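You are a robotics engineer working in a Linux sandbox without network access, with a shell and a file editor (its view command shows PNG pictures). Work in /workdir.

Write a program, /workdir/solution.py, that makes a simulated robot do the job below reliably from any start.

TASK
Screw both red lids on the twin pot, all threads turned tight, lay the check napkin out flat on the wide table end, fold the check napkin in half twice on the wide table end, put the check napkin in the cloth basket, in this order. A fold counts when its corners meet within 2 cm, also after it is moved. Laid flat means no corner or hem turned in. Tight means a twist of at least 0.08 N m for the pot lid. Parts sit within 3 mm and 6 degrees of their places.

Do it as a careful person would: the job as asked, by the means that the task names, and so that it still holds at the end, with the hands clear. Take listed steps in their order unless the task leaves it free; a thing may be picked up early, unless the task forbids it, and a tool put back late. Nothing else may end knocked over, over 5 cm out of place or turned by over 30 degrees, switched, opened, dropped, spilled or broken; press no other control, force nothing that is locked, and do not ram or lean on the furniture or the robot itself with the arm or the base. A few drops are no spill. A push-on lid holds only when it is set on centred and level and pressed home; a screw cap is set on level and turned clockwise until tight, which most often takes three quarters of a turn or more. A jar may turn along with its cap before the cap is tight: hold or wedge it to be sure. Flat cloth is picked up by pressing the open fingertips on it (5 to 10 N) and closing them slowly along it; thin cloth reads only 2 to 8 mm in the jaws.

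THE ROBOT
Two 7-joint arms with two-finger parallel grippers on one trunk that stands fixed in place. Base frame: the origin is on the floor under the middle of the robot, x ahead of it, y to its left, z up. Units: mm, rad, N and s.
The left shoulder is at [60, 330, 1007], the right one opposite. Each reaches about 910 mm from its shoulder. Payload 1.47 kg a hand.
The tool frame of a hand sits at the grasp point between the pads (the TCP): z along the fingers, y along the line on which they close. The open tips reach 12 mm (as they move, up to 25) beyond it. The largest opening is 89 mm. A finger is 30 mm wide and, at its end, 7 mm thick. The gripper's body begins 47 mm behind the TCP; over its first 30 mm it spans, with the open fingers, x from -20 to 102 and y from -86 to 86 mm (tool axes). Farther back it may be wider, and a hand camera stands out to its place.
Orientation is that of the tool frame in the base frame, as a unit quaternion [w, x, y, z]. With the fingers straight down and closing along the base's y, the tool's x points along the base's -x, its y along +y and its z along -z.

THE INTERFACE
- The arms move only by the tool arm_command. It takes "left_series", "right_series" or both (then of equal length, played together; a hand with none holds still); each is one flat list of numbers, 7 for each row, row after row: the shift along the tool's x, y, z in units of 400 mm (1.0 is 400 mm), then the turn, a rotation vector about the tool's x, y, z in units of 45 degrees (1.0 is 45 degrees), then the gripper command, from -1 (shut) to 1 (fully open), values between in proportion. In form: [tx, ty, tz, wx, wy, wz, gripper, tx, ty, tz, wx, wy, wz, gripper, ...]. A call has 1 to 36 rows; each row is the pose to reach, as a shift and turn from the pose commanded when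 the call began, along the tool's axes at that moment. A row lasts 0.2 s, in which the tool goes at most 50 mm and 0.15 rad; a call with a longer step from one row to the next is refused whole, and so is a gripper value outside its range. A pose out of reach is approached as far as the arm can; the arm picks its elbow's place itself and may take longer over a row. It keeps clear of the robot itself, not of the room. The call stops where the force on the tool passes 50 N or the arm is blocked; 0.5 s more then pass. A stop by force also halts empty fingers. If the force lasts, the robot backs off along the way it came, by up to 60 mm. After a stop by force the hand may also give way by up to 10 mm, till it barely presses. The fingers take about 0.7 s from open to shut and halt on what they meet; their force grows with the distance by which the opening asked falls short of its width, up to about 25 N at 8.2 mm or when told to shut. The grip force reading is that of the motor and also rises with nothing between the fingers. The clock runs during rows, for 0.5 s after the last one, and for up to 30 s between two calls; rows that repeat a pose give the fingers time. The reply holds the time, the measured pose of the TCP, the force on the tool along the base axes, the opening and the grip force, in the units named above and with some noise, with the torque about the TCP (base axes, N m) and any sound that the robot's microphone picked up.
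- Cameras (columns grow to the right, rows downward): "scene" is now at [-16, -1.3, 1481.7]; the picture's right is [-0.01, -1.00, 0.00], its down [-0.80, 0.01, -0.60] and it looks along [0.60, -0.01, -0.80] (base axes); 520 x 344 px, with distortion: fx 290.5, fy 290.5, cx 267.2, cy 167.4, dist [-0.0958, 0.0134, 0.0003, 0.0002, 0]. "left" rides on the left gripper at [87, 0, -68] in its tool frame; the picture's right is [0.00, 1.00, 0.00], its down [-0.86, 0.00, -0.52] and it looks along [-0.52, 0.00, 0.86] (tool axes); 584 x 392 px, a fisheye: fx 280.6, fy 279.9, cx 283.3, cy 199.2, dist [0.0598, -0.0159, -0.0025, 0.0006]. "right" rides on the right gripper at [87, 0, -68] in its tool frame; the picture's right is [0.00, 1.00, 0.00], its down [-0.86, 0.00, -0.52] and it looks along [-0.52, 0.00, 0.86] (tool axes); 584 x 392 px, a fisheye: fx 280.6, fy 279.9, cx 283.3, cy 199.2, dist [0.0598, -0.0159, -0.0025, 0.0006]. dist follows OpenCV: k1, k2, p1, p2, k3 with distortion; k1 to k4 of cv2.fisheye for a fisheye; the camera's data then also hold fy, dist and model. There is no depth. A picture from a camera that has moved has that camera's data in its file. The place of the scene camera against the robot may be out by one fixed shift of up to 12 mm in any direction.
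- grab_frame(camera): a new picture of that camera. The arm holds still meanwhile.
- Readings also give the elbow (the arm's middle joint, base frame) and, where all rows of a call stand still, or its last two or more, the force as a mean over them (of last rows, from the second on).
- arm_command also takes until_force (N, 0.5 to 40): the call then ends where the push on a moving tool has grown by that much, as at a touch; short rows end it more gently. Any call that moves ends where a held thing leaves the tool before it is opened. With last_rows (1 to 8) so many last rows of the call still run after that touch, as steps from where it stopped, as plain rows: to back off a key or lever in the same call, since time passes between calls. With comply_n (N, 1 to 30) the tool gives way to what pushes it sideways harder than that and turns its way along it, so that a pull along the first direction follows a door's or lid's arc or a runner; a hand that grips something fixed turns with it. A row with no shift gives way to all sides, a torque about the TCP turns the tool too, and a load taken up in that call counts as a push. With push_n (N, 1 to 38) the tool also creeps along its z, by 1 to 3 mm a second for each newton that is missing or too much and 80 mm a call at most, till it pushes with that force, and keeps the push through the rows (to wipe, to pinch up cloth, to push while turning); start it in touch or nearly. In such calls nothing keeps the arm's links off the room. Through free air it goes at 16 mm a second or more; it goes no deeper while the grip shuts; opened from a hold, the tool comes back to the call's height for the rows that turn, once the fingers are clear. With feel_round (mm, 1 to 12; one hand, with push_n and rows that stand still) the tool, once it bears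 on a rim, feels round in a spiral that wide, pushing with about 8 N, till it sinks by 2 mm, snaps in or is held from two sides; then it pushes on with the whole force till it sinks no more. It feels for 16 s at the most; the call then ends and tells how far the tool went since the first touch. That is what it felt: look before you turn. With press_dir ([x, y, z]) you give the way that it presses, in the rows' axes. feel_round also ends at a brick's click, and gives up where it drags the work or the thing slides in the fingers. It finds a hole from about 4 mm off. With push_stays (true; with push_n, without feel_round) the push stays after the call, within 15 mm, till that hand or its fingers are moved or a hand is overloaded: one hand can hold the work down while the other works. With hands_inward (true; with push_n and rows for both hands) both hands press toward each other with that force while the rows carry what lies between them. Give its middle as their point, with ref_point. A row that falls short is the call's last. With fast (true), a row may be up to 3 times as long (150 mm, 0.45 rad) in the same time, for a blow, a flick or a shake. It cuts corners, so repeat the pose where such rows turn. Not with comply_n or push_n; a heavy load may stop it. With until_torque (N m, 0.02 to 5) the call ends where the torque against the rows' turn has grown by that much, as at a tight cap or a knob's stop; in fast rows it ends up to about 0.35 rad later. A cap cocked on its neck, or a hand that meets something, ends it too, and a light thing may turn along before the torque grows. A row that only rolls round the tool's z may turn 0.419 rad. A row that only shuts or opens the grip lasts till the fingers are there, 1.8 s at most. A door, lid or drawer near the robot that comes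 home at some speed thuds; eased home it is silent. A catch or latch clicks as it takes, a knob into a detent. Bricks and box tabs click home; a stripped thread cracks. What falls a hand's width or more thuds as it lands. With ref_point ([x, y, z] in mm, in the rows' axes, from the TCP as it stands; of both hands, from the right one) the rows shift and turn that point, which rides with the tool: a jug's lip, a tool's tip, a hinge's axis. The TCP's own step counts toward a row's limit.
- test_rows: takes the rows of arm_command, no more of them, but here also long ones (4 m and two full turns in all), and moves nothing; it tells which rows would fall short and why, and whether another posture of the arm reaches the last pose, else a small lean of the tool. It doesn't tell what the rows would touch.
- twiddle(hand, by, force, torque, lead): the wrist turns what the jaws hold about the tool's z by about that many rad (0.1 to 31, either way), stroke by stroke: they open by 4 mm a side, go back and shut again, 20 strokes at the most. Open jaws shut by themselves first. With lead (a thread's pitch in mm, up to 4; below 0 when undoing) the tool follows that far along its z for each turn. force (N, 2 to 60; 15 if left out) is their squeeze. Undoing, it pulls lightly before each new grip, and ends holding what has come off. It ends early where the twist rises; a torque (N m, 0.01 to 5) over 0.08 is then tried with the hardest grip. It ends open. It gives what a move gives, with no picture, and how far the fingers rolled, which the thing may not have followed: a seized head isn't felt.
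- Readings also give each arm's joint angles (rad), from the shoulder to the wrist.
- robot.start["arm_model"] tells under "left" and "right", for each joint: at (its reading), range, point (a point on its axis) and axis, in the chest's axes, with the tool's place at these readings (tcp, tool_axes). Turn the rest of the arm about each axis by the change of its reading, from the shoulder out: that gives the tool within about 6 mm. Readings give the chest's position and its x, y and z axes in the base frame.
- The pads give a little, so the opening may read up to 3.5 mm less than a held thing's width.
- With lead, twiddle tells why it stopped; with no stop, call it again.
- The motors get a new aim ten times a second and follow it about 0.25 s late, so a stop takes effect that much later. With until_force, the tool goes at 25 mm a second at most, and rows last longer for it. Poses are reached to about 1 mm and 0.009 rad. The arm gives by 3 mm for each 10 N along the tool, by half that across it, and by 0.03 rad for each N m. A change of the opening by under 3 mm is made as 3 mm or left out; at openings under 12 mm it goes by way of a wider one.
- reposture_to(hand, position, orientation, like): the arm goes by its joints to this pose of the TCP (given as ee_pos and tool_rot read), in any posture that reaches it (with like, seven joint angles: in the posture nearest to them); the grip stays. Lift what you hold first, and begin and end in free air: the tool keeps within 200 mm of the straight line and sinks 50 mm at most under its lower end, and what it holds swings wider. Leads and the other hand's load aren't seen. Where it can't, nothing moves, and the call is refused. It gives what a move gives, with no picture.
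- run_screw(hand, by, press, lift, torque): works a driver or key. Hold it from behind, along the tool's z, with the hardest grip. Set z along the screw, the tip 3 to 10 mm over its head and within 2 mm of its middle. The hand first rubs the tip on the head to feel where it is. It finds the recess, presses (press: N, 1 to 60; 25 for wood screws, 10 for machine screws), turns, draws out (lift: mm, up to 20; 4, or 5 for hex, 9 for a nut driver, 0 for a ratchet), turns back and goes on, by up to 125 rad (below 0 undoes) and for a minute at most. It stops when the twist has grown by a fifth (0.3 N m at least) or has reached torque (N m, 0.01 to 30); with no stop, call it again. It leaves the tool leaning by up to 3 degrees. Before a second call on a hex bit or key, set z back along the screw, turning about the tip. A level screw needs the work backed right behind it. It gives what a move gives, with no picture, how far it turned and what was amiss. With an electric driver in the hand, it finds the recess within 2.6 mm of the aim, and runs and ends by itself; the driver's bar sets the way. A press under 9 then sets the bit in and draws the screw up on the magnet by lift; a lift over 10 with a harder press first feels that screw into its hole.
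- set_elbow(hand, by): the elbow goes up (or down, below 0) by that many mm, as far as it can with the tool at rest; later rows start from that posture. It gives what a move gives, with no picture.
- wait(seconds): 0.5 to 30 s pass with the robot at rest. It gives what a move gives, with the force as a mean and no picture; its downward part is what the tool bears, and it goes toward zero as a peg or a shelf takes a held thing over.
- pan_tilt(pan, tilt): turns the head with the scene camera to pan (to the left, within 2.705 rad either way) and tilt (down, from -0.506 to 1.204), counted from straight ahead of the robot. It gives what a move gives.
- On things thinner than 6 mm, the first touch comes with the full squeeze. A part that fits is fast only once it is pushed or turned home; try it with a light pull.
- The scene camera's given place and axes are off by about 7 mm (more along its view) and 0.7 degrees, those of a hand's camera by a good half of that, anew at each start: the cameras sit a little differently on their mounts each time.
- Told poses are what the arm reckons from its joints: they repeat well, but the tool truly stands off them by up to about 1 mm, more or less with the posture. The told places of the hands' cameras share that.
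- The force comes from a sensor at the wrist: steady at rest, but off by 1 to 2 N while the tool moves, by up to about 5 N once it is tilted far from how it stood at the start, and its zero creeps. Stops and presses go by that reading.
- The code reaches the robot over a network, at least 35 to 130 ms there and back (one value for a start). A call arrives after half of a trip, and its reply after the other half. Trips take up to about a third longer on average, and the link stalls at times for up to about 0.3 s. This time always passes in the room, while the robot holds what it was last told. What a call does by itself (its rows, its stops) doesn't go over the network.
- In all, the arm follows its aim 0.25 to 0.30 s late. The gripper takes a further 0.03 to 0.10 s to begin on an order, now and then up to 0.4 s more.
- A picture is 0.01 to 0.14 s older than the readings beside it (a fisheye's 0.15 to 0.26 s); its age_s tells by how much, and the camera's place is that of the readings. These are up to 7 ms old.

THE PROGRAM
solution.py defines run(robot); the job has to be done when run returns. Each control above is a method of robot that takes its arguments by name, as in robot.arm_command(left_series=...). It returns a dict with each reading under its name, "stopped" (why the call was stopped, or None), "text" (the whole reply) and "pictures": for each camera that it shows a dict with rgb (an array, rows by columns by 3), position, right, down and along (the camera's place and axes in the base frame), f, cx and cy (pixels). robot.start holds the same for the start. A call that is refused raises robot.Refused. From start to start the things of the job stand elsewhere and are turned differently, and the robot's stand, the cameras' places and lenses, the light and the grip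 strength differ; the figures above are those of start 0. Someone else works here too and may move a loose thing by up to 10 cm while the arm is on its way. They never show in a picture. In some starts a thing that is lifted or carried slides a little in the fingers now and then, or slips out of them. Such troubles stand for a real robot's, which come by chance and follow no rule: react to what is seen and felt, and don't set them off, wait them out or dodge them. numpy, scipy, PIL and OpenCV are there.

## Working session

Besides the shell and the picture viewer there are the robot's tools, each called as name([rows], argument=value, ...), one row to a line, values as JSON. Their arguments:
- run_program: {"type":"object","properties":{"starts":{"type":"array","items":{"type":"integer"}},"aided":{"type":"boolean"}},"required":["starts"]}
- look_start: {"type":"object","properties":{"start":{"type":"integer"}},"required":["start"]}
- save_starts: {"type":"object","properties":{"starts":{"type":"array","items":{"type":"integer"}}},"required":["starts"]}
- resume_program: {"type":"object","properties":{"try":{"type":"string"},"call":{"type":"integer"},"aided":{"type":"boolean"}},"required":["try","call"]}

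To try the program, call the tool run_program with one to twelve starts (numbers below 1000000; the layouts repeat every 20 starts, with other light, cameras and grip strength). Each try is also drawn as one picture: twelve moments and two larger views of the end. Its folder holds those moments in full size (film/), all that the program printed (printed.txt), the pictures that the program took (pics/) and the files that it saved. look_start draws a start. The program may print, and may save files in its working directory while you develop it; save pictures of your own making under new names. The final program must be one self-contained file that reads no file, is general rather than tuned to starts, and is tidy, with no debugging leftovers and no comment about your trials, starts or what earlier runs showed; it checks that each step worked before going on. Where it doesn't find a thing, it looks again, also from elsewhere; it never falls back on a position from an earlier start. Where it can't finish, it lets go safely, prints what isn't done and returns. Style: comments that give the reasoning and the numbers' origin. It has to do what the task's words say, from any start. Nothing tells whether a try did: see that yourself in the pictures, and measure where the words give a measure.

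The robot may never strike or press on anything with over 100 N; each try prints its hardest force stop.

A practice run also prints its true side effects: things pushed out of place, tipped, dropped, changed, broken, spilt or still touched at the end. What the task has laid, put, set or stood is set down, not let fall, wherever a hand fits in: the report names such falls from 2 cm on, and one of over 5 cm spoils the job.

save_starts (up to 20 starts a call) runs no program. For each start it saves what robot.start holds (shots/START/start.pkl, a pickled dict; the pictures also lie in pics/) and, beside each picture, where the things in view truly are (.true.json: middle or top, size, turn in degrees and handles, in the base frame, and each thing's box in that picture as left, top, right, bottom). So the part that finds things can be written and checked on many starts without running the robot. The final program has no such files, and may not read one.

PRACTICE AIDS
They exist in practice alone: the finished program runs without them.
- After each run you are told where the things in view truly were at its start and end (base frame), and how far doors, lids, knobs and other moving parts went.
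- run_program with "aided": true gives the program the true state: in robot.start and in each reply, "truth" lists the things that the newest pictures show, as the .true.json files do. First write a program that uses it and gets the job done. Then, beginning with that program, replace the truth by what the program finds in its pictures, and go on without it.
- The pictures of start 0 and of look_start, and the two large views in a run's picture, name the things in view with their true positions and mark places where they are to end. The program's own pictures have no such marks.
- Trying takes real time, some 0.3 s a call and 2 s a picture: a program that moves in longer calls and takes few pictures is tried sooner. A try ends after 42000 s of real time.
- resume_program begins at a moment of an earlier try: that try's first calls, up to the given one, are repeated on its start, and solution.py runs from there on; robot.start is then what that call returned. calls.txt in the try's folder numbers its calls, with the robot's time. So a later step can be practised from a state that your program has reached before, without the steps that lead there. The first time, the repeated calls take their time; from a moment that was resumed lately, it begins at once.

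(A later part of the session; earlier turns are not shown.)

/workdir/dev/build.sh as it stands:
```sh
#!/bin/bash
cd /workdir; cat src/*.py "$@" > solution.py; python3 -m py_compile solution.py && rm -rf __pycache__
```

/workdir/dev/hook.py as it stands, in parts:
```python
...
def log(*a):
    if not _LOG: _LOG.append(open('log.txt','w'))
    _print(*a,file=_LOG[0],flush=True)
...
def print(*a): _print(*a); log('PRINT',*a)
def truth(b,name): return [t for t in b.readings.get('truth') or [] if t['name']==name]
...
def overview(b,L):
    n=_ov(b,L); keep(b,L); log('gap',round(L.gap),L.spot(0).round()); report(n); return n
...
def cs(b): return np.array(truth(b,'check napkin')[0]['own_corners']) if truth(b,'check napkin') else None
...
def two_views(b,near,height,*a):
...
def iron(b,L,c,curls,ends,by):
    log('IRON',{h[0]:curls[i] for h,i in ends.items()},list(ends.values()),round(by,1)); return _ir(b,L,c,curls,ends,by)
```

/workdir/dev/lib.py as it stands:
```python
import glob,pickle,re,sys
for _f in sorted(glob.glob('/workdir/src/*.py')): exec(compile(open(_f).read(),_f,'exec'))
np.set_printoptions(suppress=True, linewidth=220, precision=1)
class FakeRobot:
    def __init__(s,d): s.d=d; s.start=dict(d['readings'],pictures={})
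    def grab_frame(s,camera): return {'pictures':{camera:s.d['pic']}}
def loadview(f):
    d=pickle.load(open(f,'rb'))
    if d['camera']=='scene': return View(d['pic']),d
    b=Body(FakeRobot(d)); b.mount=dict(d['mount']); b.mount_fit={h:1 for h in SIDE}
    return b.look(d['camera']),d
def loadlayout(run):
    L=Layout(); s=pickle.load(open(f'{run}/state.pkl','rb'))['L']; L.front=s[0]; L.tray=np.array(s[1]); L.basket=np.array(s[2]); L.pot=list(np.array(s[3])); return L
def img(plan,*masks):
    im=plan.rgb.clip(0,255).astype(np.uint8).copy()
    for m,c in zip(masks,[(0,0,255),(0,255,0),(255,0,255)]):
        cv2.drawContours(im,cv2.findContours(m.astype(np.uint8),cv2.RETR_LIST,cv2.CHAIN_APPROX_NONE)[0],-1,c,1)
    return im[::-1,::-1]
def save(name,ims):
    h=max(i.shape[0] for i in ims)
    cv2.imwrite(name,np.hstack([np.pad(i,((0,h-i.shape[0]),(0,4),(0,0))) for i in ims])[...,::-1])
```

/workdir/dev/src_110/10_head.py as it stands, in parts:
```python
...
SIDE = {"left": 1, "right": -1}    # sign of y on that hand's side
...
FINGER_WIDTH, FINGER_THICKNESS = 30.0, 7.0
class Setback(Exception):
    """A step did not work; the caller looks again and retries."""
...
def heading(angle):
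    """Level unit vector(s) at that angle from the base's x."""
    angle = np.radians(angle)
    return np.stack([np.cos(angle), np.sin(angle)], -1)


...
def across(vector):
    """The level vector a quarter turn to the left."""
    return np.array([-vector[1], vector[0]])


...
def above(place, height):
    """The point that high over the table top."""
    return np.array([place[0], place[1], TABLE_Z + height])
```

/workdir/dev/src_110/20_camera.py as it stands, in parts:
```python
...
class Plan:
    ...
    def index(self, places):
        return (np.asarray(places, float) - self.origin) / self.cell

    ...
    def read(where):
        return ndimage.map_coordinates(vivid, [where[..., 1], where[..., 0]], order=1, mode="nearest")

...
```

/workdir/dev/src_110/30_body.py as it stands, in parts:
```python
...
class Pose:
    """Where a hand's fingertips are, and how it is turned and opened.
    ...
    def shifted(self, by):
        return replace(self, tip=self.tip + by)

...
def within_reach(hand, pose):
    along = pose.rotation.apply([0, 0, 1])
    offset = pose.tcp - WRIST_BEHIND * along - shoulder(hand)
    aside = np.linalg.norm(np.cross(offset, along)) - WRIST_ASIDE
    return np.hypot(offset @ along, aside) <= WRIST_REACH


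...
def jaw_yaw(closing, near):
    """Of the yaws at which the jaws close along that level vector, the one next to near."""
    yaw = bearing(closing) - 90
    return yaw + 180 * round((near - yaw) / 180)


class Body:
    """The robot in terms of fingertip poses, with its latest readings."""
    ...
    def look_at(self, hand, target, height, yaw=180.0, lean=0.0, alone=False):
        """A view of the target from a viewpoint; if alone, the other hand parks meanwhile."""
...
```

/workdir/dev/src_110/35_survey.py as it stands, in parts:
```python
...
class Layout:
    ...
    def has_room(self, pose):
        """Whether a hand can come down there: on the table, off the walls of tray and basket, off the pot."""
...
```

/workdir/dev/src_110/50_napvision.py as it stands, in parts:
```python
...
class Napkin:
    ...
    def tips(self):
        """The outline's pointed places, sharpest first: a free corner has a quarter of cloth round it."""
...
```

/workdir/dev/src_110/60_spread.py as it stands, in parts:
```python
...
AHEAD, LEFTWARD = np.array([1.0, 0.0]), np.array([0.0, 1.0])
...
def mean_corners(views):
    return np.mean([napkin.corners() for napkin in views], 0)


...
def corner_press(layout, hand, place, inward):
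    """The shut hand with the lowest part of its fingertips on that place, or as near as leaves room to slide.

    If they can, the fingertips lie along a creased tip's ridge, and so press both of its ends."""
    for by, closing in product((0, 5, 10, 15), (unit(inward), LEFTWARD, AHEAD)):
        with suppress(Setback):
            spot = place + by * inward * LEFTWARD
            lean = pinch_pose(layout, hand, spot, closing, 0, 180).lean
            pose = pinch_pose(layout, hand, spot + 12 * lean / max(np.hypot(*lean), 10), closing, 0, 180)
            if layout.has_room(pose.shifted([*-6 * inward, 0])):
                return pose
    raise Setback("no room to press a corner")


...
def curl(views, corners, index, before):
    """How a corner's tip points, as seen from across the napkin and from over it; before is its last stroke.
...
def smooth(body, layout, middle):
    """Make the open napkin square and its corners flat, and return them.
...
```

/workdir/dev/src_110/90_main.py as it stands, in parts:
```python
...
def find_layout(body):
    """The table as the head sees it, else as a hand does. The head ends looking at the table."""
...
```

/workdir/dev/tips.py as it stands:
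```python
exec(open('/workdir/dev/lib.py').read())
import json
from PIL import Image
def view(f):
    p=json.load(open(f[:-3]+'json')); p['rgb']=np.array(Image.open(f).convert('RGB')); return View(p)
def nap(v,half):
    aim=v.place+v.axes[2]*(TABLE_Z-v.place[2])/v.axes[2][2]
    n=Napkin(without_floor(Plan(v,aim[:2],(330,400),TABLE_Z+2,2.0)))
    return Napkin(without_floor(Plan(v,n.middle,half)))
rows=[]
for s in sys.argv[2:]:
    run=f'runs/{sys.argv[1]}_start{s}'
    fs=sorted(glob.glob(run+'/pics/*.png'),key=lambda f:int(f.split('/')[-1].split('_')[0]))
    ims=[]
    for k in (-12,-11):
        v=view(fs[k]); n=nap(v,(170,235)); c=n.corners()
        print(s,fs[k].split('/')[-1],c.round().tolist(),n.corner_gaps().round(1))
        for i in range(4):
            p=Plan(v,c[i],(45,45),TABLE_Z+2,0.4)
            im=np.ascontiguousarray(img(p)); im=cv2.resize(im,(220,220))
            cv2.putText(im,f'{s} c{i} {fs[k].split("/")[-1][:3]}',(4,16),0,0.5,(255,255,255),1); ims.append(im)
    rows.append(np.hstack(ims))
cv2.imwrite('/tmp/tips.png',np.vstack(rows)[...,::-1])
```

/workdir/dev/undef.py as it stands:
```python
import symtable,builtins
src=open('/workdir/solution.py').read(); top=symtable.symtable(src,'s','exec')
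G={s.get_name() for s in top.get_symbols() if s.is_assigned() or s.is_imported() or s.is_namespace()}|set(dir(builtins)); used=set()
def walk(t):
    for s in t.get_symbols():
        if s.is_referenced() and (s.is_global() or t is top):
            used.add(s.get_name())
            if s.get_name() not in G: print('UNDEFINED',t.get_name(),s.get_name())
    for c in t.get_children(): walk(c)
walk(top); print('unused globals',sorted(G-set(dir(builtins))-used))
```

```bash
cd /workdir && cat > dev/i4.py <<'EOF'
import glob,re,sys
for f in sorted(glob.glob('runs/10[89]_*/log.txt')):
    L=open(f).read().split('\n'); last=None; pend=[]
    for i,l in enumerate(L):
        if l.startswith('FLAT'):
            m=re.match(r'FLAT blunt \[(.*?)\] over \[(.*?)\] lack \[(.*?)\].*?(c\d:.*) off\[(.*?)\]',l)
            cur=[(b,o,k,t) for b,o,k,t in zip(m[1].split(', '),m[2].split(', '),m[3].split(', '),m[4].split())]
            for k,way,pose in pend:
                if int(last[k][0])>20 or int(last[k][1])>19: print(f[5:17],way,'k',k,pose,'off',loff,'|',*last[k],'->',*cur[k])
            pend=[]; last=cur; loff=m[5]
        if l.startswith('IRON'):
            d=eval(l[5:l.index('}')+1]); idx=eval(l[l.index('['):l.index(']')+1])
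            mv=[x for x in L[i+1:i+9] if x.startswith('#')]
            for (h,way),k in zip(d.items(),idx):
                if way!='flat':
                    mm=re.search(h.upper()+r'(\[.*?\]) (y-?\d+) (l\[.*?\])',mv[2]); pend.append((k,way,mm.groups() if mm else mv[2][:80]))
        if l.startswith('>> fold') or l.startswith('PRINT'): pend=[]
EOF
python3 dev/i4.py; cat src/30_body.py
```

```text
108_start184 down k 3 ('[658.7,308.7,3.7]', 'y135', 'l[0,0]') off -3. -1. | 28 24 41 c3:in5z1 -> 18 15 9 c3:in-0z1
108_start185 down k 3 ('[662.0,281.8,2.8]', 'y135', 'l[0,0]') off -6.  4. | 25 22 284 c3:in11z1 -> 16 15 48 c3:in1z1
108_start187 down k 3 ('[761.1,229.0,3.8]', 'y135', 'l[1,-1]') off  1. -1. | 24 22 53 c3:in6z1 -> 15 15 14 c3:in1z1
108_start188 down k 3 ('[664.3,250.9,2.8]', 'y135', 'l[0,0]') off -3.  1. | 26 25 143 c3:in12z1 -> 16 14 82 c3:in2z1
108_start189 down k 3 ('[763.1,299.4,2.9]', 'y135', 'l[1,-2]') off -5.  1. | 25 25 140 c3:in9z1 -> 15 14 34 c3:in0z1
108_start191 up k 0 ('[456.6,226.2,2.6]', 'y225', 'l[0,0]') off -4.  3. | 19 24 50 c3:in16z10 -> 12 11 0 c3:in1z7
108_start194 down k 3 ('[711.0,236.0,3.4]', 'y135', 'l[0,0]') off -4. -1. | 24 24 31 c3:in2z1 -> 15 15 12 c3:in-1z1
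109_start196 down k 3 ('[619.7,340.1,3.2]', 'y135', 'l[0,0]') off -1. -2. | 21 18 12 c3:in0z1 -> 15 15 1 c3:in-1z1
109_start198 down k 3 ('[713.0,291.0,3.1]', 'y135', 'l[0,0]') off -5.  3. | 25 24 177 c3:in9z1 -> 14 14 101 c3:in2z1
109_start199 down k 3 ('[660.7,182.4,3.4]', 'y135', 'l[0,0]') off -4.  1. | 26 24 173 c3:in8z1 -> 18 16 74 c3:in1z1
109_start201 down k 3 ('[813.0,89.4,10.3]', 'y135', 'l[18,-18]') off -2.  1. | 28 26 40 c3:in9z1 -> 18 15 10 c3:in1z1
109_start202 down k 3 ('[610.7,260.0,2.5]', 'y135', 'l[0,0]') off -6. -1. | 26 25 71 c3:in6z1 -> 15 14 16 c3:in-1z1
109_start207 down k 3 ('[759.3,227.6,3.7]', 'y135', 'l[1,-2]') off -4.  1. | 28 25 73 c3:in7z1 -> 14 11 221 c3:in10z4
109_start207 down k 0 ('[513.9,224.4,3.0]', 'y225', 'l[0,0]') off -3. -1. | 42 21 404 c3:in17z30 -> 21 31 74 c3:in14z9
109_start207 up k 0 ('[504.9,230.5,3.3]', 'y225', 'l[0,0]') off  0. -2. | 21 31 74 c3:in14z9 -> 14 14 1 c3:in2z6
109_start209 down k 3 ('[762.7,292.6,3.5]', 'y135', 'l[1,-2]') off -5.  0. | 26 25 144 c3:in7z1 -> 15 14 9 c3:in-2z1
109_start209 down k 3 ('[757.5,295.2,2.8]', 'y135', 'l[0,0]') off -2. -4. | 21 19 16 c3:in-1z1 -> 18 15 4 c3:in-2z1
109_start209 down k 0 ('[519.2,286.2,2.5]', 'y225', 'l[0,0]') off -2. -4. | 21 15 10 c0:in-1z1 -> 12 14 23 c0:in0z1
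109_start211 down k 3 ('[707.9,225.4,3.4]', 'y135', 'l[0,0]') off -3. -3. | 25 21 23 c3:in2z1 -> 19 15 24 c3:in-1z1
109_start213 up k 3 ('[618.1,195.0,2.5]', 'y135', 'l[0,0]') off -5. -4. | 19 22 111 c3:in3z1 -> 12 16 4 c3:in-2z1

# ---------------------------------------------------------------- the arms

FINGERS_DOWN = Rotation.from_euler("y", 180, degrees=True)
ROW_SHIFT, ROW_TURN, ROW_ROLL, CALL_ROWS = 45.0, 7.8, 22.0, 36    # a little under the interface's limits
WRIST_BEHIND, WRIST_ASIDE = 247.0, 76.0    # the wrist's centre from the TCP, by the arm model
WRIST_REACH = 625.0                        # the straight arm has 649; the rest keeps the elbow bent


@dataclass(frozen=True)
class Pose:
    """Where a hand's fingertips are, and how it is turned and opened.

    At yaw 180 the jaws close along y and the camera is on the far side; the last joint allows
    about 175 degrees either way of the arm's bearing plus 180, so yaw isn't wrapped. lean is a
    level vector: how many degrees the fingers point that way off straight down."""
    tip: np.ndarray
    yaw: float = 180.0
    lean: tuple = (0.0, 0.0)
    opening: float = 0.0

    @property
    def rotation(self):
        swing = Rotation.from_rotvec([self.lean[1], -self.lean[0], 0], degrees=True)
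        return swing * Rotation.from_euler("z", self.yaw, degrees=True) * FINGERS_DOWN

    @property
    def tcp(self):
        return self.tip - self.rotation.apply([0, 0, TIP])

    def shifted(self, by):
        return replace(self, tip=self.tip + by)

    def toward(self, goal, share):
        def mix(a, b):
            return np.add(a, share * np.subtract(b, a))
        return Pose(mix(self.tip, goal.tip), float(mix(self.yaw, goal.yaw)), mix(self.lean, goal.lean),
                    float(mix(self.opening, goal.opening)))


def drawn_back(opening):
    """By how much open fingertips fall short of TIP: they swing on links of 55 mm."""
    return 55 - np.sqrt(55 ** 2 - (opening / 2 - 9) ** 2)


def shoulder(hand):
    return np.array([60.0, 330.0 * SIDE[hand], 1007.0])


def parked(hand):
    """To the side, out of the other hand's and the head's way."""
    return Pose(above((350, 440 * SIDE[hand]), 240), opening=OPEN)


def arm_bearing(hand, place):
    return bearing(np.subtract(place[:2], shoulder(hand)[:2]))


def within_reach(hand, pose):
    along = pose.rotation.apply([0, 0, 1])
    offset = pose.tcp - WRIST_BEHIND * along - shoulder(hand)
    aside = np.linalg.norm(np.cross(offset, along)) - WRIST_ASIDE
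    return np.hypot(offset @ along, aside) <= WRIST_REACH


def leaning(hand, pose, direction=None):
    """The pose, leant along direction (else away from the shoulder) just enough to be reached."""
    direction = heading(arm_bearing(hand, pose.tip)) if direction is None else np.asarray(direction)
    for extra in range(0, 66, 2):
        leant = replace(pose, lean=np.add(pose.lean, extra * direction))
        if within_reach(hand, leant):
            return leant
    raise Setback("out of the arm's reach")


def jaw_yaw(closing, near):
    """Of the yaws at which the jaws close along that level vector, the one next to near."""
    yaw = bearing(closing) - 90
    return yaw + 180 * round((near - yaw) / 180)


class Body:
    """The robot in terms of fingertip poses, with its latest readings."""

    def __init__(self, robot):
        self.robot = robot
        self.readings = dict(robot.start)
        self.asked = {hand: min(self.opening(hand), OPEN) for hand in SIDE}
        self.mount = {hand: np.zeros(6) for hand in SIDE}
        self.mount_fit = {hand: 0.0 for hand in SIDE}
        self.casts = {hand: [] for hand in SIDE}
        for hand in SIDE:
            if hand in robot.start["pictures"]:
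                self.calibrate(hand, robot.start["pictures"][hand])

    def opening(self, hand):
        return self.readings[hand + "_opening"]

    def force(self, hand):
        return np.array(self.readings[hand + "_ft_force"])

    def twist(self, hand):
        """Torque that resists a clockwise turn about the vertical, N m."""
        return self.readings[hand + "_ft_torque"][2]

    def pose(self, hand):
        w, *xyz = self.readings[hand + "_tool_rot"]
        rotation = Rotation.from_quat([*xyz, w])
        along = rotation.apply([0, 0, 1])
        level = max(np.hypot(*along[:2]), 1e-9)
        lean = along[:2] / level * np.degrees(np.arctan2(level, -along[2]))
        tip = np.array(self.readings[hand + "_ee_pos"]) + TIP * along
        yaw = np.degrees((Pose(tip, 0.0, lean).rotation.inv() * rotation).as_rotvec() @ [0, 0, -1])
        # The last joint tells which full turn the yaw is in.
        rough = arm_bearing(hand, tip) + 180 + SIDE[hand] * np.degrees(self.readings[hand + "_joint angles"][6])
        return Pose(tip, yaw + 360 * round((rough - yaw) / 360), lean, self.asked[hand])

    def move(self, paths, step=ROW_SHIFT, rows=1, rest=0, **options):
        """Take each hand through its list of poses, in step with the other.

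        A leg has at least rows rows of at most step mm; rest rows then stand still. Returns whether
        a stop asked for in options came; any other stop is a Setback."""
        last = {hand: self.pose(hand) for hand in paths}
        series = {hand: [] for hand in paths}
        for leg in zip(*paths.values()):
            goals = dict(zip(paths, leg))
            count = max(rows, *(self.rows_needed(last[hand], goals[hand], step) for hand in paths))
            for hand in paths:
                series[hand] += [last[hand].toward(goals[hand], (i + 1) / count) for i in range(count)]
            last = goals
        for hand in paths:
            series[hand] += [last[hand]] * rest
        for first in range(0, len(next(iter(series.values()))), CALL_ROWS):
            parts = {hand: poses[first:first + CALL_ROWS] for hand, poses in series.items()}
            stopped = self.send(parts, options)
            if stopped and "asked" in stopped:
                return True
            if stopped:
                raise Setback(stopped)
        return False

    @staticmethod
    def rows_needed(start, goal, step):
        shift, tilt = distance(start.tip, goal.tip), distance(start.lean, goal.lean)
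        only_rolls = shift == 0 and tilt == 0
        turn = (abs(goal.yaw - start.yaw) + tilt) / (ROW_ROLL if only_rolls else ROW_TURN)
        return int(np.ceil(max(shift / step, turn)))

    def send(self, series, options):
        """One call of arm_command, its rows counted from where the tools stand."""
        arguments = {}
        for hand, poses in series.items():
            start = self.pose(hand)
            back = start.rotation.inv()
            rows = [[*back.apply(pose.tcp - start.tcp) / 400, *(back * pose.rotation).as_rotvec() / (np.pi / 4),
                     np.clip(2 * pose.opening / OPEN - 1, -1, 1)] for pose in poses]
            arguments[hand + "_series"] = np.round(rows, 6).ravel().tolist()
        try:
            reply = self.robot.arm_command(**arguments, **options)
        except self.robot.Refused as refusal:
            raise Setback(str(refusal)) from refusal
        self.readings.update(reply)
        self.asked.update({hand: poses[-1].opening for hand, poses in series.items()})
        if "out of reach" in reply["text"] and not reply["stopped"] and any(
                distance(self.pose(hand).tip, poses[-1].tip) > 12 for hand, poses in series.items()):
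            for hand in series:
                self.straighten(hand)
            return "the arm fell short"
        return reply["stopped"]

    def go(self, hand, *poses, **how):
        return self.move({hand: poses}, **how)

    def grip(self, hands, opening, **how):
        """Change the opening where the hands stand."""
        self.move({hand: [replace(self.pose(hand), opening=opening)] for hand in hands}, **how)

    def way_to(self, hand, goal):
        """Straight up from the table first, then on to the goal."""
        pose = self.pose(hand)
        return [leaning(hand, replace(pose, tip=above(pose.tip, max(pose.tip[2] - TABLE_Z, 110)))), goal]

    def park(self, *hands):
        paths = {hand: self.way_to(hand, parked(hand)) for hand in hands
                 if distance(self.pose(hand).tip, parked(hand).tip) > 20 or self.opening(hand) < OPEN - 2}
        if paths:
            self.move(paths)
        for hand in hands:
            self.straighten(hand)

    def reposture(self, hand, pose, like):
        """Go to a pose in free air by the joints, in the posture nearest to like; if refused, stay."""
        with suppress(self.robot.Refused):
            self.readings.update(self.robot.reposture_to(
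                hand=hand, position=pose.tcp.tolist(), orientation=np.roll(pose.rotation.as_quat(), 1).tolist(),
                like=[float(angle) for angle in like]))

    def straighten(self, hand, limit=0.7):
        """Bring the elbow back over the line from shoulder to hand.

        Row by row the elbow wanders sideways, till the first joint would meet its end."""
        joints, pose = self.readings[hand + "_joint angles"], self.pose(hand)
        if abs(joints[2]) > limit:
            turn = arm_bearing(hand, pose.tip)
            first, last = SIDE[hand] * np.radians([-turn, pose.yaw - turn - 180])
            self.reposture(hand, pose, [first, 0.2, 0.0, joints[3], 0.0, 1.2, last])

    def picture(self, camera):
        return self.robot.grab_frame(camera=camera)["pictures"][camera]

    def calibrate(self, hand, picture):
        """Learn the camera's mount and cast from the open fingers; before a dark ground they fit badly."""
        if self.opening(hand) < OPEN - 2:
            return
        if self.mount_fit[hand] < 0.9:
            error, fit = mount_error(picture, self.opening(hand))
            if fit > max(self.mount_fit[hand], 0.5):
                self.mount[hand], self.mount_fit[hand] = error, fit
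        self.casts[hand].append(colour_cast(mounted_view(picture, self.mount[hand]), self.opening(hand)))

    def look(self, hand):
        """The hand camera's view, placed by the calibrated mount, with the fingers masked out."""
        picture = self.picture(hand)
        self.calibrate(hand, picture)
        local = mounted_view(picture, self.mount[hand])
        tool = View(picture).axes.T @ MOUNT_AXES
        view = View(picture, self.readings[hand + "_ee_pos"] + tool @ local.place, local.axes @ tool.T)
        # The pads' colour wanders by 0.04 with how they face the light; only what is beyond that is a cast.
        cast = np.median(self.casts[hand] or [view.cast], 0)
        view.cast = cast - np.clip(cast, -0.04, 0.04)
        half = self.opening(hand) / 2
        end = TIP + 1 - drawn_back(2 * half)
        for side in (1, -1):
            corners = [(x, side * (half + y), z) for x in (-18, 18)
                       for y, z in ((-1, end), (11, end), (17, end - 16), (-1, -45), (50, -45))]
            cv2.fillConvexPoly(view.clear, cv2.convexHull(local.project(corners).astype(np.int32)), 0)
        return view

    def viewpoint(self, hand, target, height, yaw=180.0, lean=0.0):
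        """A pose whose camera is that high over the target and has it in the picture's clear part.

        The fingers hide what lies over 11 degrees below the optical axis, so the target goes 12 above."""
        for extra in range(0, 60, 4):
            pose = Pose(np.zeros(3), yaw, lean * -heading(yaw) + extra * heading(arm_bearing(hand, target)), OPEN)
            sight = pose.rotation.apply(Rotation.from_euler("y", 12 - MOUNT_PITCH, degrees=True).apply([0, 0, 1]))
            camera = target + sight * height / sight[2]
            pose = pose.shifted(camera - pose.tcp - pose.rotation.apply(MOUNT_PLACE))
            if within_reach(hand, pose):
                return pose
        raise Setback("no viewpoint within reach")

    def look_at(self, hand, target, height, yaw=180.0, lean=0.0, alone=False):
        """A view of the target from a viewpoint; if alone, the other hand parks meanwhile."""
        paths = {hand: self.way_to(hand, self.viewpoint(hand, target, height, yaw, lean))}
        if alone:
            paths[OTHER[hand]] = self.way_to(OTHER[hand], parked(OTHER[hand]))
        # Two rows of rest: the arm lags 0.3 s and the picture another 0.25 s.
        self.move(paths, rest=2)
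        view = self.look(hand)
        for moved in paths:
            self.straighten(moved)
        return view
```

```bash
cd /workdir && cat src/35_survey.py | head -170; cat dev/rb.sh; cat dev/full.py; grep -n "grab_frame" runs/110_start227/calls.txt | tail -24 | tr '\n' ';'; echo;  grep -n "grab_frame" runs/110_start221/calls.txt | tail -34 | tr '\n' ';'
```

```text
# ---------------------------------------------------------------- seeing the table

def pale(plan):
    """Cells of the napkin's or the basket's colours: neither red, green, blue nor black."""
    return plan.seen & (np.abs(plan.redness - 0.07) < 0.3) & (plan.blueness < 0.12) & (plan.rgb[..., 1] > 28)


def table_top(plan):
    """The cells that show the table's red wood, and the x of its front edge."""
    wood = plan.opened(plan.seen & (plan.redness > 0.6), 12)
    if plan.area(wood) < 150 * 150:
        raise Setback("the table is not in view")
    # The lower quarter of the columns' first wood: fingers, cloth or basket hide the edge in some of them.
    return wood, float(np.percentile(plan.xy[wood.argmax(0), 0, 0][wood.any(0)], 25))


def without_floor(plan):
    """The plan from the table's front edge on: the floor is as pale as the napkin's white."""
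    plan.seen &= plan.xy[..., 0] > table_top(plan)[1] + 2
    return plan


def cloth_mask(plan):
    """The cells that show the napkin; none if it isn't in view."""
    light = pale(plan)
    inner = plan.shrunk(light, 3)
    # The checks swing the blueness by 0.05 to 0.2 (root mean square), the basket's weave by under 0.02.
    swing = plan.mean(plan.blueness, inner, 2) - plan.mean(plan.blueness, inner, 10)
    yellow = inner & (plan.blueness < -0.45) & (swing < -0.04) & (plan.mean(swing ** 2, inner, 10) > 0.06 ** 2)
    if plan.area(yellow) < 300:
        return np.zeros_like(light)
    # The napkin's white and yellow share one tint, and the basket's is 0.09 redder. Bright cells tell it
    # best, unless they are overexposed. The blurred border with the table is taken back in afterward.
    tint, red = plan.redness + 0.16 * plan.blueness, plan.rgb[..., 0]
    telling = yellow & (red > 0.7 * np.median(red[yellow])) & (red < 244)
    own = light & (plan.mean(tint, light, 1.5) < np.median(tint[telling if telling.sum() > 50 else yellow]) + 0.045)
    # No part of the napkin is farther than a check and a half from yellow, unlike floor and robot.
    own = plan.opened(own & plan.grown(yellow, 22), 5)
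    return ndimage.binary_fill_holes(best_patch(plan.closed(light & plan.grown(own, 3), 4), yellow))


def footprint(plan, mask, height):
    """The outline on the table of an upright thing that high, from its silhouette in a plan."""
    low = cv2.convexHull(plan.xy[mask].astype(np.float32))[:, 0]
    high = plan.view.onto(np.column_stack([low, np.full(len(low), plan.z)]), plan.z + height)
    _, shared = cv2.intersectConvexConvex(low, high.astype(np.float32))
    return (low if shared is None else shared[:, 0]).astype(float)


def basket_cells(plan):
    return pale(plan) & (plan.blueness < -0.22) & ~plan.grown(cloth_mask(plan), 6)


def tray_cells(plan, within):
    green = plan.opened(within & plan.seen & (plan.redness < -0.3) & (plan.blueness < -0.1), 4)
    return green & best_patch(plan.closed(green, 90))    # the pot, 72 wide, splits the tray in two


def depth_in(outline, place):
    """How far inside an outline a place lies; negative outside."""
    return cv2.pointPolygonTest(np.float32(outline), tuple(map(float, place)), True)


class Layout:
    """What stands where on the table: the tray toward the right hand, the basket toward the left."""

    def __init__(self):
        self.front = None                  # x of the table's front edge
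        self.tray = self.basket = None     # footprints
        self.pot = []                      # the middles of its necks

    def survey(self, view, centre, half):
        plan = Plan(view, centre, half, TABLE_Z, 2.0)
        wood, front = table_top(plan)
        top = plan.inside(plan.xy[wood]) & (np.abs(plan.xy[..., 0] - front - TABLE_DEPTH / 2) < TABLE_DEPTH / 2 + 15)
        green = tray_cells(plan, top)
        tan = best_patch(plan.opened(top & basket_cells(plan), 24))
        if plan.area(green) < 70 * 70 or plan.area(tan) < 100 * 100:
            raise Setback("the tray or the basket is not in view")
        self.front = front
        self.tray, self.basket = footprint(plan, green, TRAY_HEIGHT), footprint(plan, tan, BASKET_HEIGHT)

    @property
    def gap(self):
        return self.basket[:, 1].min() - self.tray[:, 1].max()

    def spot(self, behind, aside=0.0):
        """The place that far behind the front edge and to the left of the gap's middle."""
        return np.array([self.front + behind, self.tray[:, 1].max() + self.gap / 2 + aside])

    def has_room(self, pose):
        """Whether a hand can come down there: on the table, off the walls of tray and basket, off the pot."""
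        def shadow(xs, splay, heights):
            points = [(x, side * (pose.opening / 2 + splay), -z) for x in xs for side in (1, -1) for z in heights]
            return cv2.convexHull(np.float32(pose.tip + pose.rotation.apply(points))[:, :2].copy())[:, 0]

        def off_walls(outline, splay, height):
            fingers = shadow((-20, 20), splay, (0, height))
            return (not cv2.intersectConvexConvex(fingers, np.float32(outline))[0]
                    or all(depth_in(outline, point) > 8 for point in fingers))

        # The fingers' backs splay out as they rise. The knuckles and the camera begin 72 mm up,
        # a little lower than the pot's lids.
        return (shadow((-15, 15), 9, [0])[:, 0].min() > self.front - 4
                and off_walls(self.tray, 15, TRAY_HEIGHT) and off_walls(self.basket, 33, BASKET_HEIGHT)
                and all(depth_in(shadow((-22, 104), 44, [72]), neck) < -LID_RADIUS - 5 for neck in self.pot))
#!/bin/bash
# rb.sh 'RUN:CALL RUN:CALL' dev/x.py : build for resumes of those runs (state picked by the clock)
cd /workdir; python3 - "$1" > /tmp/state.py <<'P'
import pickle,glob,sys,numpy as np
S=[]
for a in sys.argv[1].split():
    r,c=a.split(':'); r='runs/'+r; s=pickle.load(open(r+'/state.pkl','rb'))
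    t=[float(l.split()[1]) for l in open(r+'/calls.txt') if l.split()[0]==c][0]
    S.append({'n':int(r.split('start')[1]),'key':t,'L':(float(s['L'][0]),*[np.round(x,1).tolist() for x in s['L'][1:]]),'mount':{h:np.array(m).tolist() for h,m in s['mount'].items()}})
print('STATES='+repr(S))
print([(s['n'],s['key']) for s in S],file=sys.stderr)
P
shift; dev/build.sh dev/hook.py /tmp/state.py "$@"
class TimeUp(BaseException): pass
CAP=1150
_ov2=overview
def overview(b,L):
    if b.readings['clock']>CAP: raise TimeUp
    return _ov2(b,L)
_run=run
def run(robot):
    f=robot.pan_tilt
    def g(**k): _N[0]+=1; return f(**k)
    robot.pan_tilt=g
    try: _run(robot)
    except TimeUp: print('TIME UP')
    print('real',round(_time.time()-_T0))
138:138 307.4 s grab_frame;142:142 313.9 s grab_frame;149:149 330.5 s grab_frame;155:155 343.7 s grab_frame;161:161 358.8 s grab_frame;163:163 360.9 s grab_frame;165:165 366.9 s grab_frame;177:177 397.1 s grab_frame;179:179 403.0 s grab_frame;191:191 432.8 s grab_frame;193:193 438.7 s grab_frame;200:200 458.0 s grab_frame;202:202 463.9 s grab_frame;214:214 493.8 s grab_frame;217:217 501.6 s grab_frame;230:230 540.9 s grab_frame;232:232 547.1 s grab_frame;236:236 555.7 s grab_frame;237:237 555.8 s grab_frame;251:251 595.1 s grab_frame;254:254 604.0 s grab_frame;256:256 610.3 s grab_frame;265:265 629.9 s grab_frame;267:267 635.8 s grab_frame;
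182:182 382.6 s grab_frame;185:185 390.8 s grab_frame;189:189 402.1 s grab_frame;190:190 402.2 s grab_frame;204:204 441.4 s grab_frame;206:206 447.5 s grab_frame;212:212 460.6 s grab_frame;215:215 464.1 s grab_frame;223:223 483.6 s grab_frame;225:225 485.9 s grab_frame;232:232 509.9 s grab_frame;236:236 516.6 s grab_frame;243:243 539.5 s grab_frame;249:249 552.6 s grab_frame;255:255 569.4 s grab_frame;257:257 571.4 s grab_frame;259:259 577.5 s grab_frame;266:266 596.9 s grab_frame;268:268 603.0 s grab_frame;280:280 633.8 s grab_frame;283:283 642.1 s grab_frame;290:290 661.2 s grab_frame;292:292 667.3 s grab_frame;304:304 699.9 s grab_frame;306:306 706.0 s grab_frame;319:319 737.7 s grab_frame;322:322 745.9 s grab_frame;325:325 755.3 s grab_frame;326:326 755.4 s grab_frame;340:340 794.2 s grab_frame;342:342 800.3 s grab_frame;344:344 806.2 s grab_frame;353:353 826.0 s grab_frame;355:355 832.1 s grab_frame;
```

```bash
cd /workdir && sed -n '150,178p' runs/110_start227/calls.txt | tr '\n' ';'; echo; sed -n '245,270p' runs/110_start221/calls.txt | tr '\n' ';'; echo; cat dev/q22.py | head -60; cat dev/z3.py | head -40; sed -n 1,80p src/10_head.py
```

```text
150 332.0 s arm_command;151 336.8 s arm_command;152 338.1 s arm_command;153 339.3 s arm_command;154 343.6 s arm_command;155 343.7 s grab_frame;156 347.1 s arm_command;157 349.3 s arm_command;158 353.8 s arm_command;159 354.8 s arm_command;160 358.7 s arm_command;161 358.8 s grab_frame;162 360.8 s arm_command;163 360.9 s grab_frame;164 366.8 s arm_command;165 366.9 s grab_frame;166 374.2 s arm_command;167 376.5 s arm_command;168 378.4 s arm_command;169 381.0 s arm_command;170 382.2 s arm_command;171 386.0 s arm_command;172 388.4 s arm_command;173 390.2 s arm_command;174 392.9 s arm_command;175 393.9 s arm_command;176 397.0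 s arm_command;177 397.1 s grab_frame;178 402.9 s arm_command;
245 545.8 s arm_command;246 547.0 s arm_command;247 548.3 s arm_command;248 552.5 s arm_command;249 552.6 s grab_frame;250 556.5 s arm_command;251 558.8 s arm_command;252 562.4 s arm_command;253 564.3 s arm_command;254 569.3 s arm_command;255 569.4 s grab_frame;256 571.3 s arm_command;257 571.4 s grab_frame;258 577.4 s arm_command;259 577.5 s grab_frame;260 584.6 s arm_command;261 587.1 s arm_command;262 588.9 s arm_command;263 591.5 s arm_command;264 592.6 s arm_command;265 596.8 s arm_command;266 596.9 s grab_frame;267 603.0 s arm_command;268 603.0 s grab_frame;269 610.2 s arm_command;270 612.5 s arm_command;
class TimeUp(BaseException): pass
CAP=760
_ov2=overview
def overview(b,L):
    if b.readings['clock']>CAP: raise TimeUp
    return _ov2(b,L)
def run(robot):
    b,L=start(robot)
    try: do_napkin(b,L); print('done')
    except TimeUp: print('TIME UP')
    except Setback as e: print('not done:',e)
    b.park(*SIDE)
    print('real',round(_time.time()-_T0))
exec(open('/workdir/dev/lib.py').read())
# z3.py RUN VARIANTS: lifted / opened crops for each SAMPLE
rows=[]
for d in sorted(glob.glob(f'/workdir/runs/{sys.argv[1]}*')):
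    L=open(d+'/log.txt').read().split('\n')
    for i,l in enumerate(L):
        if l.startswith('SAMPLE') and l.split()[1] in sys.argv[2]:
            ns=[re.match(r'#(\d+) pic left',x) for x in L[i-1:i+5]]; ns=[m[1] for m in ns if m][:2]; ims=[]
            for n in ns:
                p=pickle.load(open(f'{d}/v{int(n):03d}_left.pkl','rb')); im=p['pic']['rgb'][185:300,200:370,::-1][::-1,::-1]
                ims.append(cv2.resize((255*(im/255.)**0.7).astype(np.uint8),None,fx=1.25,fy=1.25,interpolation=cv2.INTER_CUBIC))
            im=np.vstack(ims); cv2.putText(im,d[-3:]+' '+' '.join(l.split()[1:6]),(3,12),0,0.42,(255,255,0)); rows.append((l.split()[1],im))
ims=[r[1] for r in sorted(rows,key=lambda r:r[0])]; c=int(sys.argv[3]); ims+=[ims[0]*0]*(-len(ims)%c)
cv2.imwrite('/tmp/a.png',np.vstack([np.hstack(ims[i:i+c]) for i in range(0,len(ims),c)]))
"""Screw the lids on the twin pot, then spread, fold and put away the check napkin.

Lengths are mm, angles degrees unless named otherwise; places are in the base frame.
"""
from contextlib import suppress
from copy import copy
from dataclasses import dataclass, replace
from itertools import combinations, product

import cv2
import numpy as np
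from scipy import ndimage
from scipy.optimize import least_squares
from scipy.spatial.transform import Rotation

# Sizes of the furniture and the things, as measured. Their places are always looked for.
TABLE_Z = 720.0                    # height of the table top
TABLE_DEPTH = 360.0                # of the wide table end, front to back
TRAY_FLOOR, TRAY_HEIGHT = 4.0, 12.0
LID_RADIUS, LID_HEIGHT = 29.0, 14.0
RIM_RADIUS = 24.4                  # middle of the thin rim of a pot's neck
RIM_Z = TABLE_Z + TRAY_FLOOR + 70.0
NECK_SPACING = 82.0
BASKET_SIZE, BASKET_HEIGHT, BASKET_FLOOR = np.array([260.0, 200.0]), 35.0, 4.0
LONG, SHORT = 410.0, 273.0         # the napkin's hems
CHECK = 30.3                       # its pattern's period
MIDDLE_OFF_WHITE = 6.1             # from the middle of a white stripe to the napkin's
DIAGONAL = float(np.hypot(LONG, SHORT))

# The robot.
SIDE = {"left": 1, "right": -1}    # sign of y on that hand's side
OTHER = {"left": "right", "right": "left"}
OPEN = 89.0
TIP = 25.0                         # shut fingertips lie this far past the TCP
FINGER_WIDTH, FINGER_THICKNESS = 30.0, 7.0


class Setback(Exception):
    """A step did not work; the caller looks again and retries."""


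def unit(vector):
    vector = np.asarray(vector, float)
    return vector / np.linalg.norm(vector)


def heading(angle):
    """Level unit vector(s) at that angle from the base's x."""
    angle = np.radians(angle)
    return np.stack([np.cos(angle), np.sin(angle)], -1)


def bearing(vector):
    return float(np.degrees(np.arctan2(vector[1], vector[0])))


def across(vector):
    """The level vector a quarter turn to the left."""
    return np.array([-vector[1], vector[0]])


def distance(a, b):
    return float(np.linalg.norm(np.subtract(a, b)))


def above(place, height):
    """The point that high over the table top."""
    return np.array([place[0], place[1], TABLE_Z + height])
```

```bash
cd /workdir && cat > /tmp/r.py <<'EOF'
exec(open('/workdir/dev/lib.py').read())
for hand,p in [('left',(800,219)),('left',(840,110)),('left',(840,300)),('left',(770,110)),('right',(820,-302)),('right',(840,-110)),('right',(770,-185))]:
    out=[]
    for a in (45,35,25,15,0):
        d=heading(a*SIDE[hand])
        for lean in range(0,70,2):
            pose=Pose(above(p,3+7*np.sin(np.radians(lean))),jaw_yaw(d,180),lean*d,0)
            if within_reach(hand,pose): break
        out.append((a,lean,round(pose.yaw)))
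    d=heading(45*SIDE[hand]); o=across(d)*np.sign(across(d)[0])
    for lean in range(0,70,2):
        if within_reach(hand,Pose(above(p,3),jaw_yaw(d,180),lean*o,0)): break
    print(hand,p,out,'present',lean)
EOF
python3 /tmp/r.py; sed -n 1,140p src/70_fold.py
```

```text
left (800, 219) [(45, 20, 135), (35, 16, 125), (25, 14, 115), (15, 12, 105), (0, 12, 270)] present 14
left (840, 110) [(45, 68, 135), (35, 68, 125), (25, 42, 115), (15, 34, 105), (0, 28, 270)] present 34
left (840, 300) [(45, 32, 135), (35, 26, 125), (25, 22, 115), (15, 20, 105), (0, 20, 270)] present 28
left (770, 110) [(45, 24, 135), (35, 18, 125), (25, 14, 115), (15, 12, 105), (0, 10, 270)] present 12
right (820, -302) [(45, 22, 225), (35, 18, 235), (25, 16, 245), (15, 14, 255), (0, 14, 270)] present 20
right (840, -110) [(45, 68, 225), (35, 68, 235), (25, 42, 245), (15, 34, 255), (0, 28, 270)] present 34
right (770, -185) [(45, 10, 225), (35, 8, 235), (25, 8, 245), (15, 6, 255), (0, 6, 270)] present 8


# ---------------------------------------------------------------- folding

# A pinch raises a crest. Pinched at both ends of its middle line and lifted, the napkin hangs
# doubled with its corners level, and drawn out along the table it lies folded.

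DRAG = 60.0          # a lay is this much longer than what hangs
# The second fold's pinches lie this far in from the hems and from the first crest, which leaves
# 106 mm between the hands. Their bodies clear each other if the near one leans 10 degrees more.
FAR_IN, NEAR_IN = 12.0, 20.0
FAR_LEAN, NEAR_LEAN = 14.0, 24.0
TWO_PLY = 2.05       # the jaws read up to this on a pleat of one layer, and up to 4.6 on one of two


def measure(body, near, floor=0.0):
    """The corners of the folded napkin near that place, seen from as nearly overhead as can be."""
    return mean_corners(two_views(body, near, 380, 16, floor))


def lean_needed(*poses):
    """How far ahead hands must lean to reach all of these poses, each a dict by hand."""
    for extra in range(0, 60, 2):
        if all(within_reach(hand, leant(pose, extra)) for pair in poses for hand, pose in pair.items()):
            return extra
    return np.inf


def leant(pose, extra):
    return replace(pose, lean=np.add(pose.lean, extra * AHEAD))


def in_step(poses):
    """The poses, all leant ahead as far as the farthest needs, so that the hands keep their distance."""
    extra = lean_needed(poses)
    if extra == np.inf:
        raise Setback("out of the arms' reach")
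    return {hand: leant(pose, extra) for hand, pose in poses.items()}


def follow(body, legs, **how):
    legs = [in_step(leg) for leg in legs]
    body.move({hand: [leg[hand] for leg in legs] for hand in legs[0]}, **how)


def carry(body, grips, stations, **how):
    """Take the hands from their grips through stations of (level shift, height, further lean)."""
    follow(body, [{hand: Pose(above(pose.tip[:2] + shift, height), pose.yaw, np.add(pose.lean, lean))
                   for hand, pose in grips.items()} for shift, height, lean in stations], **how)
    check_held(body, *grips)


def press_crest(body, hands, floor, onward):
    """Let go of the standing crest, and press it over onward with the shut fingers.

    While it stands the layers go round a bend, which leaves each 5 mm shorter than the one above."""
    body.grip(hands, 15)
    poses = {hand: body.pose(hand) for hand in hands}
    follow(body, [{hand: pose.shifted(pose.rotation.apply([0, 0, -26])) for hand, pose in poses.items()}], step=9)
    for ahead, height, step in ((-14, 30, 9), (14, 3, 6), (14, 80, 25)):
        follow(body, [{hand: Pose(above(pose.tip[:2] + ahead * onward, floor + height), pose.yaw, pose.lean)
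                       for hand, pose in poses.items()}], step=step)


def lay_doubled(body, grips, length, start, direction, lean):
    """Lift the crest till the halves of that length of cloth hang, shift it by start and lay it out that way."""
    depth, raised = (length - PINCH) / 2, max(pose.tip[2] for pose in grips.values()) - TABLE_Z
    carry(body, grips, [(0, raised + depth + 28, 0), (start, raised + depth + 24, 0)], step=25, rest=2)
    # Hems that land steeply buckle and tuck under, so they graze the table at 1 in 2 and bend back.
    # In the end they slide, which draws all layers taut.
    carry(body, grips, [(start + share * (depth + DRAG) * direction, raised + height, -share ** 2 * lean * direction)
                        for share, height in ((0.22, depth - 10), (0.43, depth - 42), (0.85, depth / 5), (1, 6 + lean / 5))],
          step=16)
    press_crest(body, grips, raised, direction)


def fold_lengthwise(body, layout, corners):
    """Fold the flat napkin into a strip that lies along the table's front edge."""
    near_left, near_right, far_right, far_left = corners
    ends = {"left": (near_left + far_left) / 2, "right": (near_right + far_right) / 2}
    along = lengthwise(corners)
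    grips = {hand: pinch_pose(layout, hand, end - 22 * SIDE[hand] * along, across(along))
             for hand, end in ends.items()}
    pinch(body, grips)
    start = (layout.front + NEAR_HEM + SHORT / 2 + DRAG - corners[:, 0].mean()) * AHEAD
    lay_doubled(body, grips, SHORT, start, across(along), 15)


def plan_crosswise(layout, hems, crest, along):
    """The grips for the second fold and the y at which its lay starts, with the least lean that reaches.

    The hands stand one behind the other, their cameras turned outward. The near one leans out of
    the far one's way; the arms aren't mirror images, so the left one has to lean more."""
    def grips(far, extra, shift=0.0, height=0.0):
        rows = ((far, hems - FAR_IN * outward, 0, FAR_LEAN + extra),
                (OTHER[far], crest + NEAR_IN * outward, 180 * SIDE[far], NEAR_LEAN + extra + 7 * (far == "right")))
        return {hand: Pose(above(place + shift * LEFTWARD, height + FINGER_WIDTH / 2 * np.sin(np.radians(tilt))),
                           jaw_yaw(along, 180) + turn, tilt * outward, PINCH) for hand, place, turn, tilt in rows}

    # The lay is 250 long, the crest falls 25 onward, and fingers that take it need 45 to the basket.
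    outward, middle, options = -across(along), layout.spot(0)[1], []
    for far in SIDE:
        for start in np.arange(middle + layout.gap / 2 - 320, middle - layout.gap / 2 + 15, -10):
            extra = lean_needed(*(grips(far, 0, y - hems[1], height)
                                  for y, height in ((hems[1], 215), (start, 215), (start + 250, 6))))
            # Among equals, the arms stay farthest apart where the lay is centred a little to the far hand's side.
            options.append((extra + 10 * (far == "right") + abs(start + 125 - 75 * SIDE[far]) / 100, far, extra, start))
    _, far, extra, start = min(options, default=(0, "", np.inf, 0))
    if extra > 20:
        raise Setback("no room or reach for the second fold")
    return grips(far, extra), start


def fold_crosswise(body, layout, corners):
    """Fold the strip in half.

    A light, flat pinch takes the upper layer alone. The leaning fingers bear on their heels,
    and pressed hard these drive the lower layer too."""
    near_left, near_right, far_right, far_left = corners
    along, hems, crest = lengthwise(corners), (far_left + far_right) / 2, (near_left + near_right) / 2
    grips, start = plan_crosswise(layout, hems, crest, along)
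    body.move({hand: [leaning(hand, pose.shifted([0, 150 * SIDE[hand], 130]))] for hand, pose in grips.items()})
    for hand in SIDE:
        body.straighten(hand, 0.2)    # or the forearms may meet
    body.move({hand: [leaning(hand, pose.shifted([0, 0, height])) for height in (100, 45)] for hand, pose in grips.items()}, rest=2)
    # Each degree by which the grips' line is askew parts the corners by 6 mm, so each hand
    # centres itself on the checks under it.
    for (hand, pose), outward, depth in zip(grips.items(), (-across(along), across(along)), (FAR_IN, NEAR_IN)):
        strip, place = Napkin(Plan(body.look(hand), pose.tip, 90)), pose.tip[:2]
        grips[hand] = pose.shifted([*strip.to_middle(place, along) * along + (strip.to_edge(place, outward) - depth) * outward, 0])
    pinch(body, grips, force=16)
    if body.opening(next(iter(grips))) <= TWO_PLY:
        raise Setback("the far hand holds the upper layer only")
    lay_doubled(body, grips, LONG, (start - hems[1]) * LEFTWARD, along, 0)
    part_hands(body, *SIDE)


# A fold's outline is as much too large as its layers lie askew. With the corners met, the round
# crests make it this large:
STRIP_WIDTH, PACKET_LENGTH = SHORT / 2 + 2, LONG / 2 + 6
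```

```bash
cd /workdir
cat > dev/q24.py <<'EOF'

def edge_press(layout, hand, place, inward):
    for by, turn in product((0, 5, 10, 15), (45, 35, 25, 15, 0)):
        outward = heading(turn) * -inward
        for lean in range(0, 37, 2):
            pose = Pose(above(place + by * inward * LEFTWARD, FINGER_THICKNESS * np.sin(np.radians(lean))), jaw_yaw(outward, 180 - 45 * SIDE[hand]*np.sign(outward[0])), lean * outward)
            if within_reach(hand, pose.shifted([*-10 * inward, 12])):
                if layout.has_room(pose.shifted([*-6 * inward, 0])):
                    return pose
                break
    raise Setback("no room to press a corner")
def closeup(b,c):
    b.look_at('left',above(c,0),130,180,0); b.look_at('left',above(c,0),110,90,20)
def run(robot):
    global corner_press
    b=Body(robot); b.stage='nap'; L=find_layout(b)
    for p in truth(b,'twin pot'): L.pot=[np.array(p['centre'][:2])+s*41*heading(p['yaw']) for s in (1,-1)]
    n=overview(b,L); middle=n.middle; old=corner_press
    for variant in VARIANTS:
        views=two_views(b,middle,410,0); c=mean_corners(views)
        log('TRUE',cs(b).round(1).tolist(),'est',c.round(1).tolist())
        way=curl(views,c,3,None); log('WAY',way,variant)
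        closeup(b,c[3])
        if variant=='-' or way=='flat': break
        corner_press=old if variant=='A' else (lambda L,h,p,i: edge_press(L,h,p,i) if h=='left' else old(L,h,p,i))
        iron(b,L,c,['flat']*3+['down'],{'left':3,'right':1},0)
    print('real',round(_time.time()-_T0))
VARIANTS='AB-'
EOF
dev/build.sh dev/hook.py dev/q24.py && python3 dev/undef.py
```

```text
UNDEFINED start STATES
unused globals ['_L', '_pic', 'run', 'start']
```

resume_program(try="110_start227", call=162, aided=true)

```text
start 227: the program ran to its end; ended at 458 s after 40 calls; force stops 0; side effects: none; picture: runs/112_start227/film.png
truly, at the start (base frame, mm): twin pot middle [690.0, -310.0, 759.0], turned -90.0 degrees; pot lid middle [585.0, -265.0, 731.0], turned -90.0 degrees; pot lid middle [585.0, -355.0, 731.0], turned -90.0 degrees; check napkin middle [681.0, 21.0, 739.0], its own corners [[618.0, 74.0, 724.0], [660.0, -60.0, 731.0], [633.0, -90.0, 738.0], [725.0, 94.0, 721.0]], 30% lying open; wide table end top [665.0, 0.0, 720.0], turned 90.0 degrees; cloth basket top [643.0, 409.0, 724.0], turned -89.0 degrees; dish cloth middle [581.0, -601.0, 723.0], its own corners [[644.0, -657.0, 721.0], [645.0, -650.0, 723.0], [642.0, -650.0, 724.0], [639.0, -655.0, 725.0]], 27% lying open; food container middle [760.0, -590.0, 746.0], turned 94.0 degrees; cloth basket middle [643.0, 409.0, 737.0], turned -89.0 degrees
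truly, at the end (base frame, mm): twin pot middle [690.0, -311.0, 759.0], turned -86.0 degrees; pot lid middle [687.0, -270.0, 790.0], turned -92.0 degrees; pot lid middle [692.0, -352.0, 790.0], turned -78.0 degrees; check napkin middle [648.0, 26.0, 721.0], its own corners [[520.0, 232.0, 721.0], [505.0, -178.0, 729.0], [772.0, -185.0, 721.0], [784.0, 218.0, 721.0]], 98% lying open; wide table end top [665.0, 0.0, 720.0], turned 90.0 degrees; cloth basket top [638.0, 442.0, 724.0], turned -85.0 degrees; cloth basket middle [638.0, 442.0, 737.0], turned -85.0 degrees; ribbed bowl middle [1020.0, 279.0, 761.0], turned 90.0 degrees; pastry brush middle [795.0, 540.0, 726.0], turned -94.0 degrees; wide bowl middle [1012.0, 124.0, 761.0], turned 90.0 degrees; pastry wrapper middle [1034.0, 123.0, 728.0], its own corners [[1067.0, 108.0, 742.0], [1049.0, 147.0, 731.0], [1002.0, 139.0, 726.0], [1014.0, 99.0, 728.0]], 100% lying open; pastry wrapper middle [1048.0, 138.0, 730.0], its own corners [[1067.0, 119.0, 740.0], [1058.0, 161.0, 747.0], [1031.0, 157.0, 724.0], [1031.0, 113.0, 724.0]], 93% lying open; pastry wrapper middle [1033.0, 111.0, 731.0], its own corners [[1060.0, 92.0, 742.0], [1046.0, 135.0, 729.0], [1005.0, 127.0, 728.0], [1016.0, 89.0, 730.0]], 100% lying open; water tub middle [1147.0, 315.0, 758.0], turned 90.0 degrees; container lid middle [1186.0, 138.0, 723.0], turned 88.0 degrees; peanut roll middle [1088.0, -41.0, 731.0], turned 126.0 degrees
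real 1210
```

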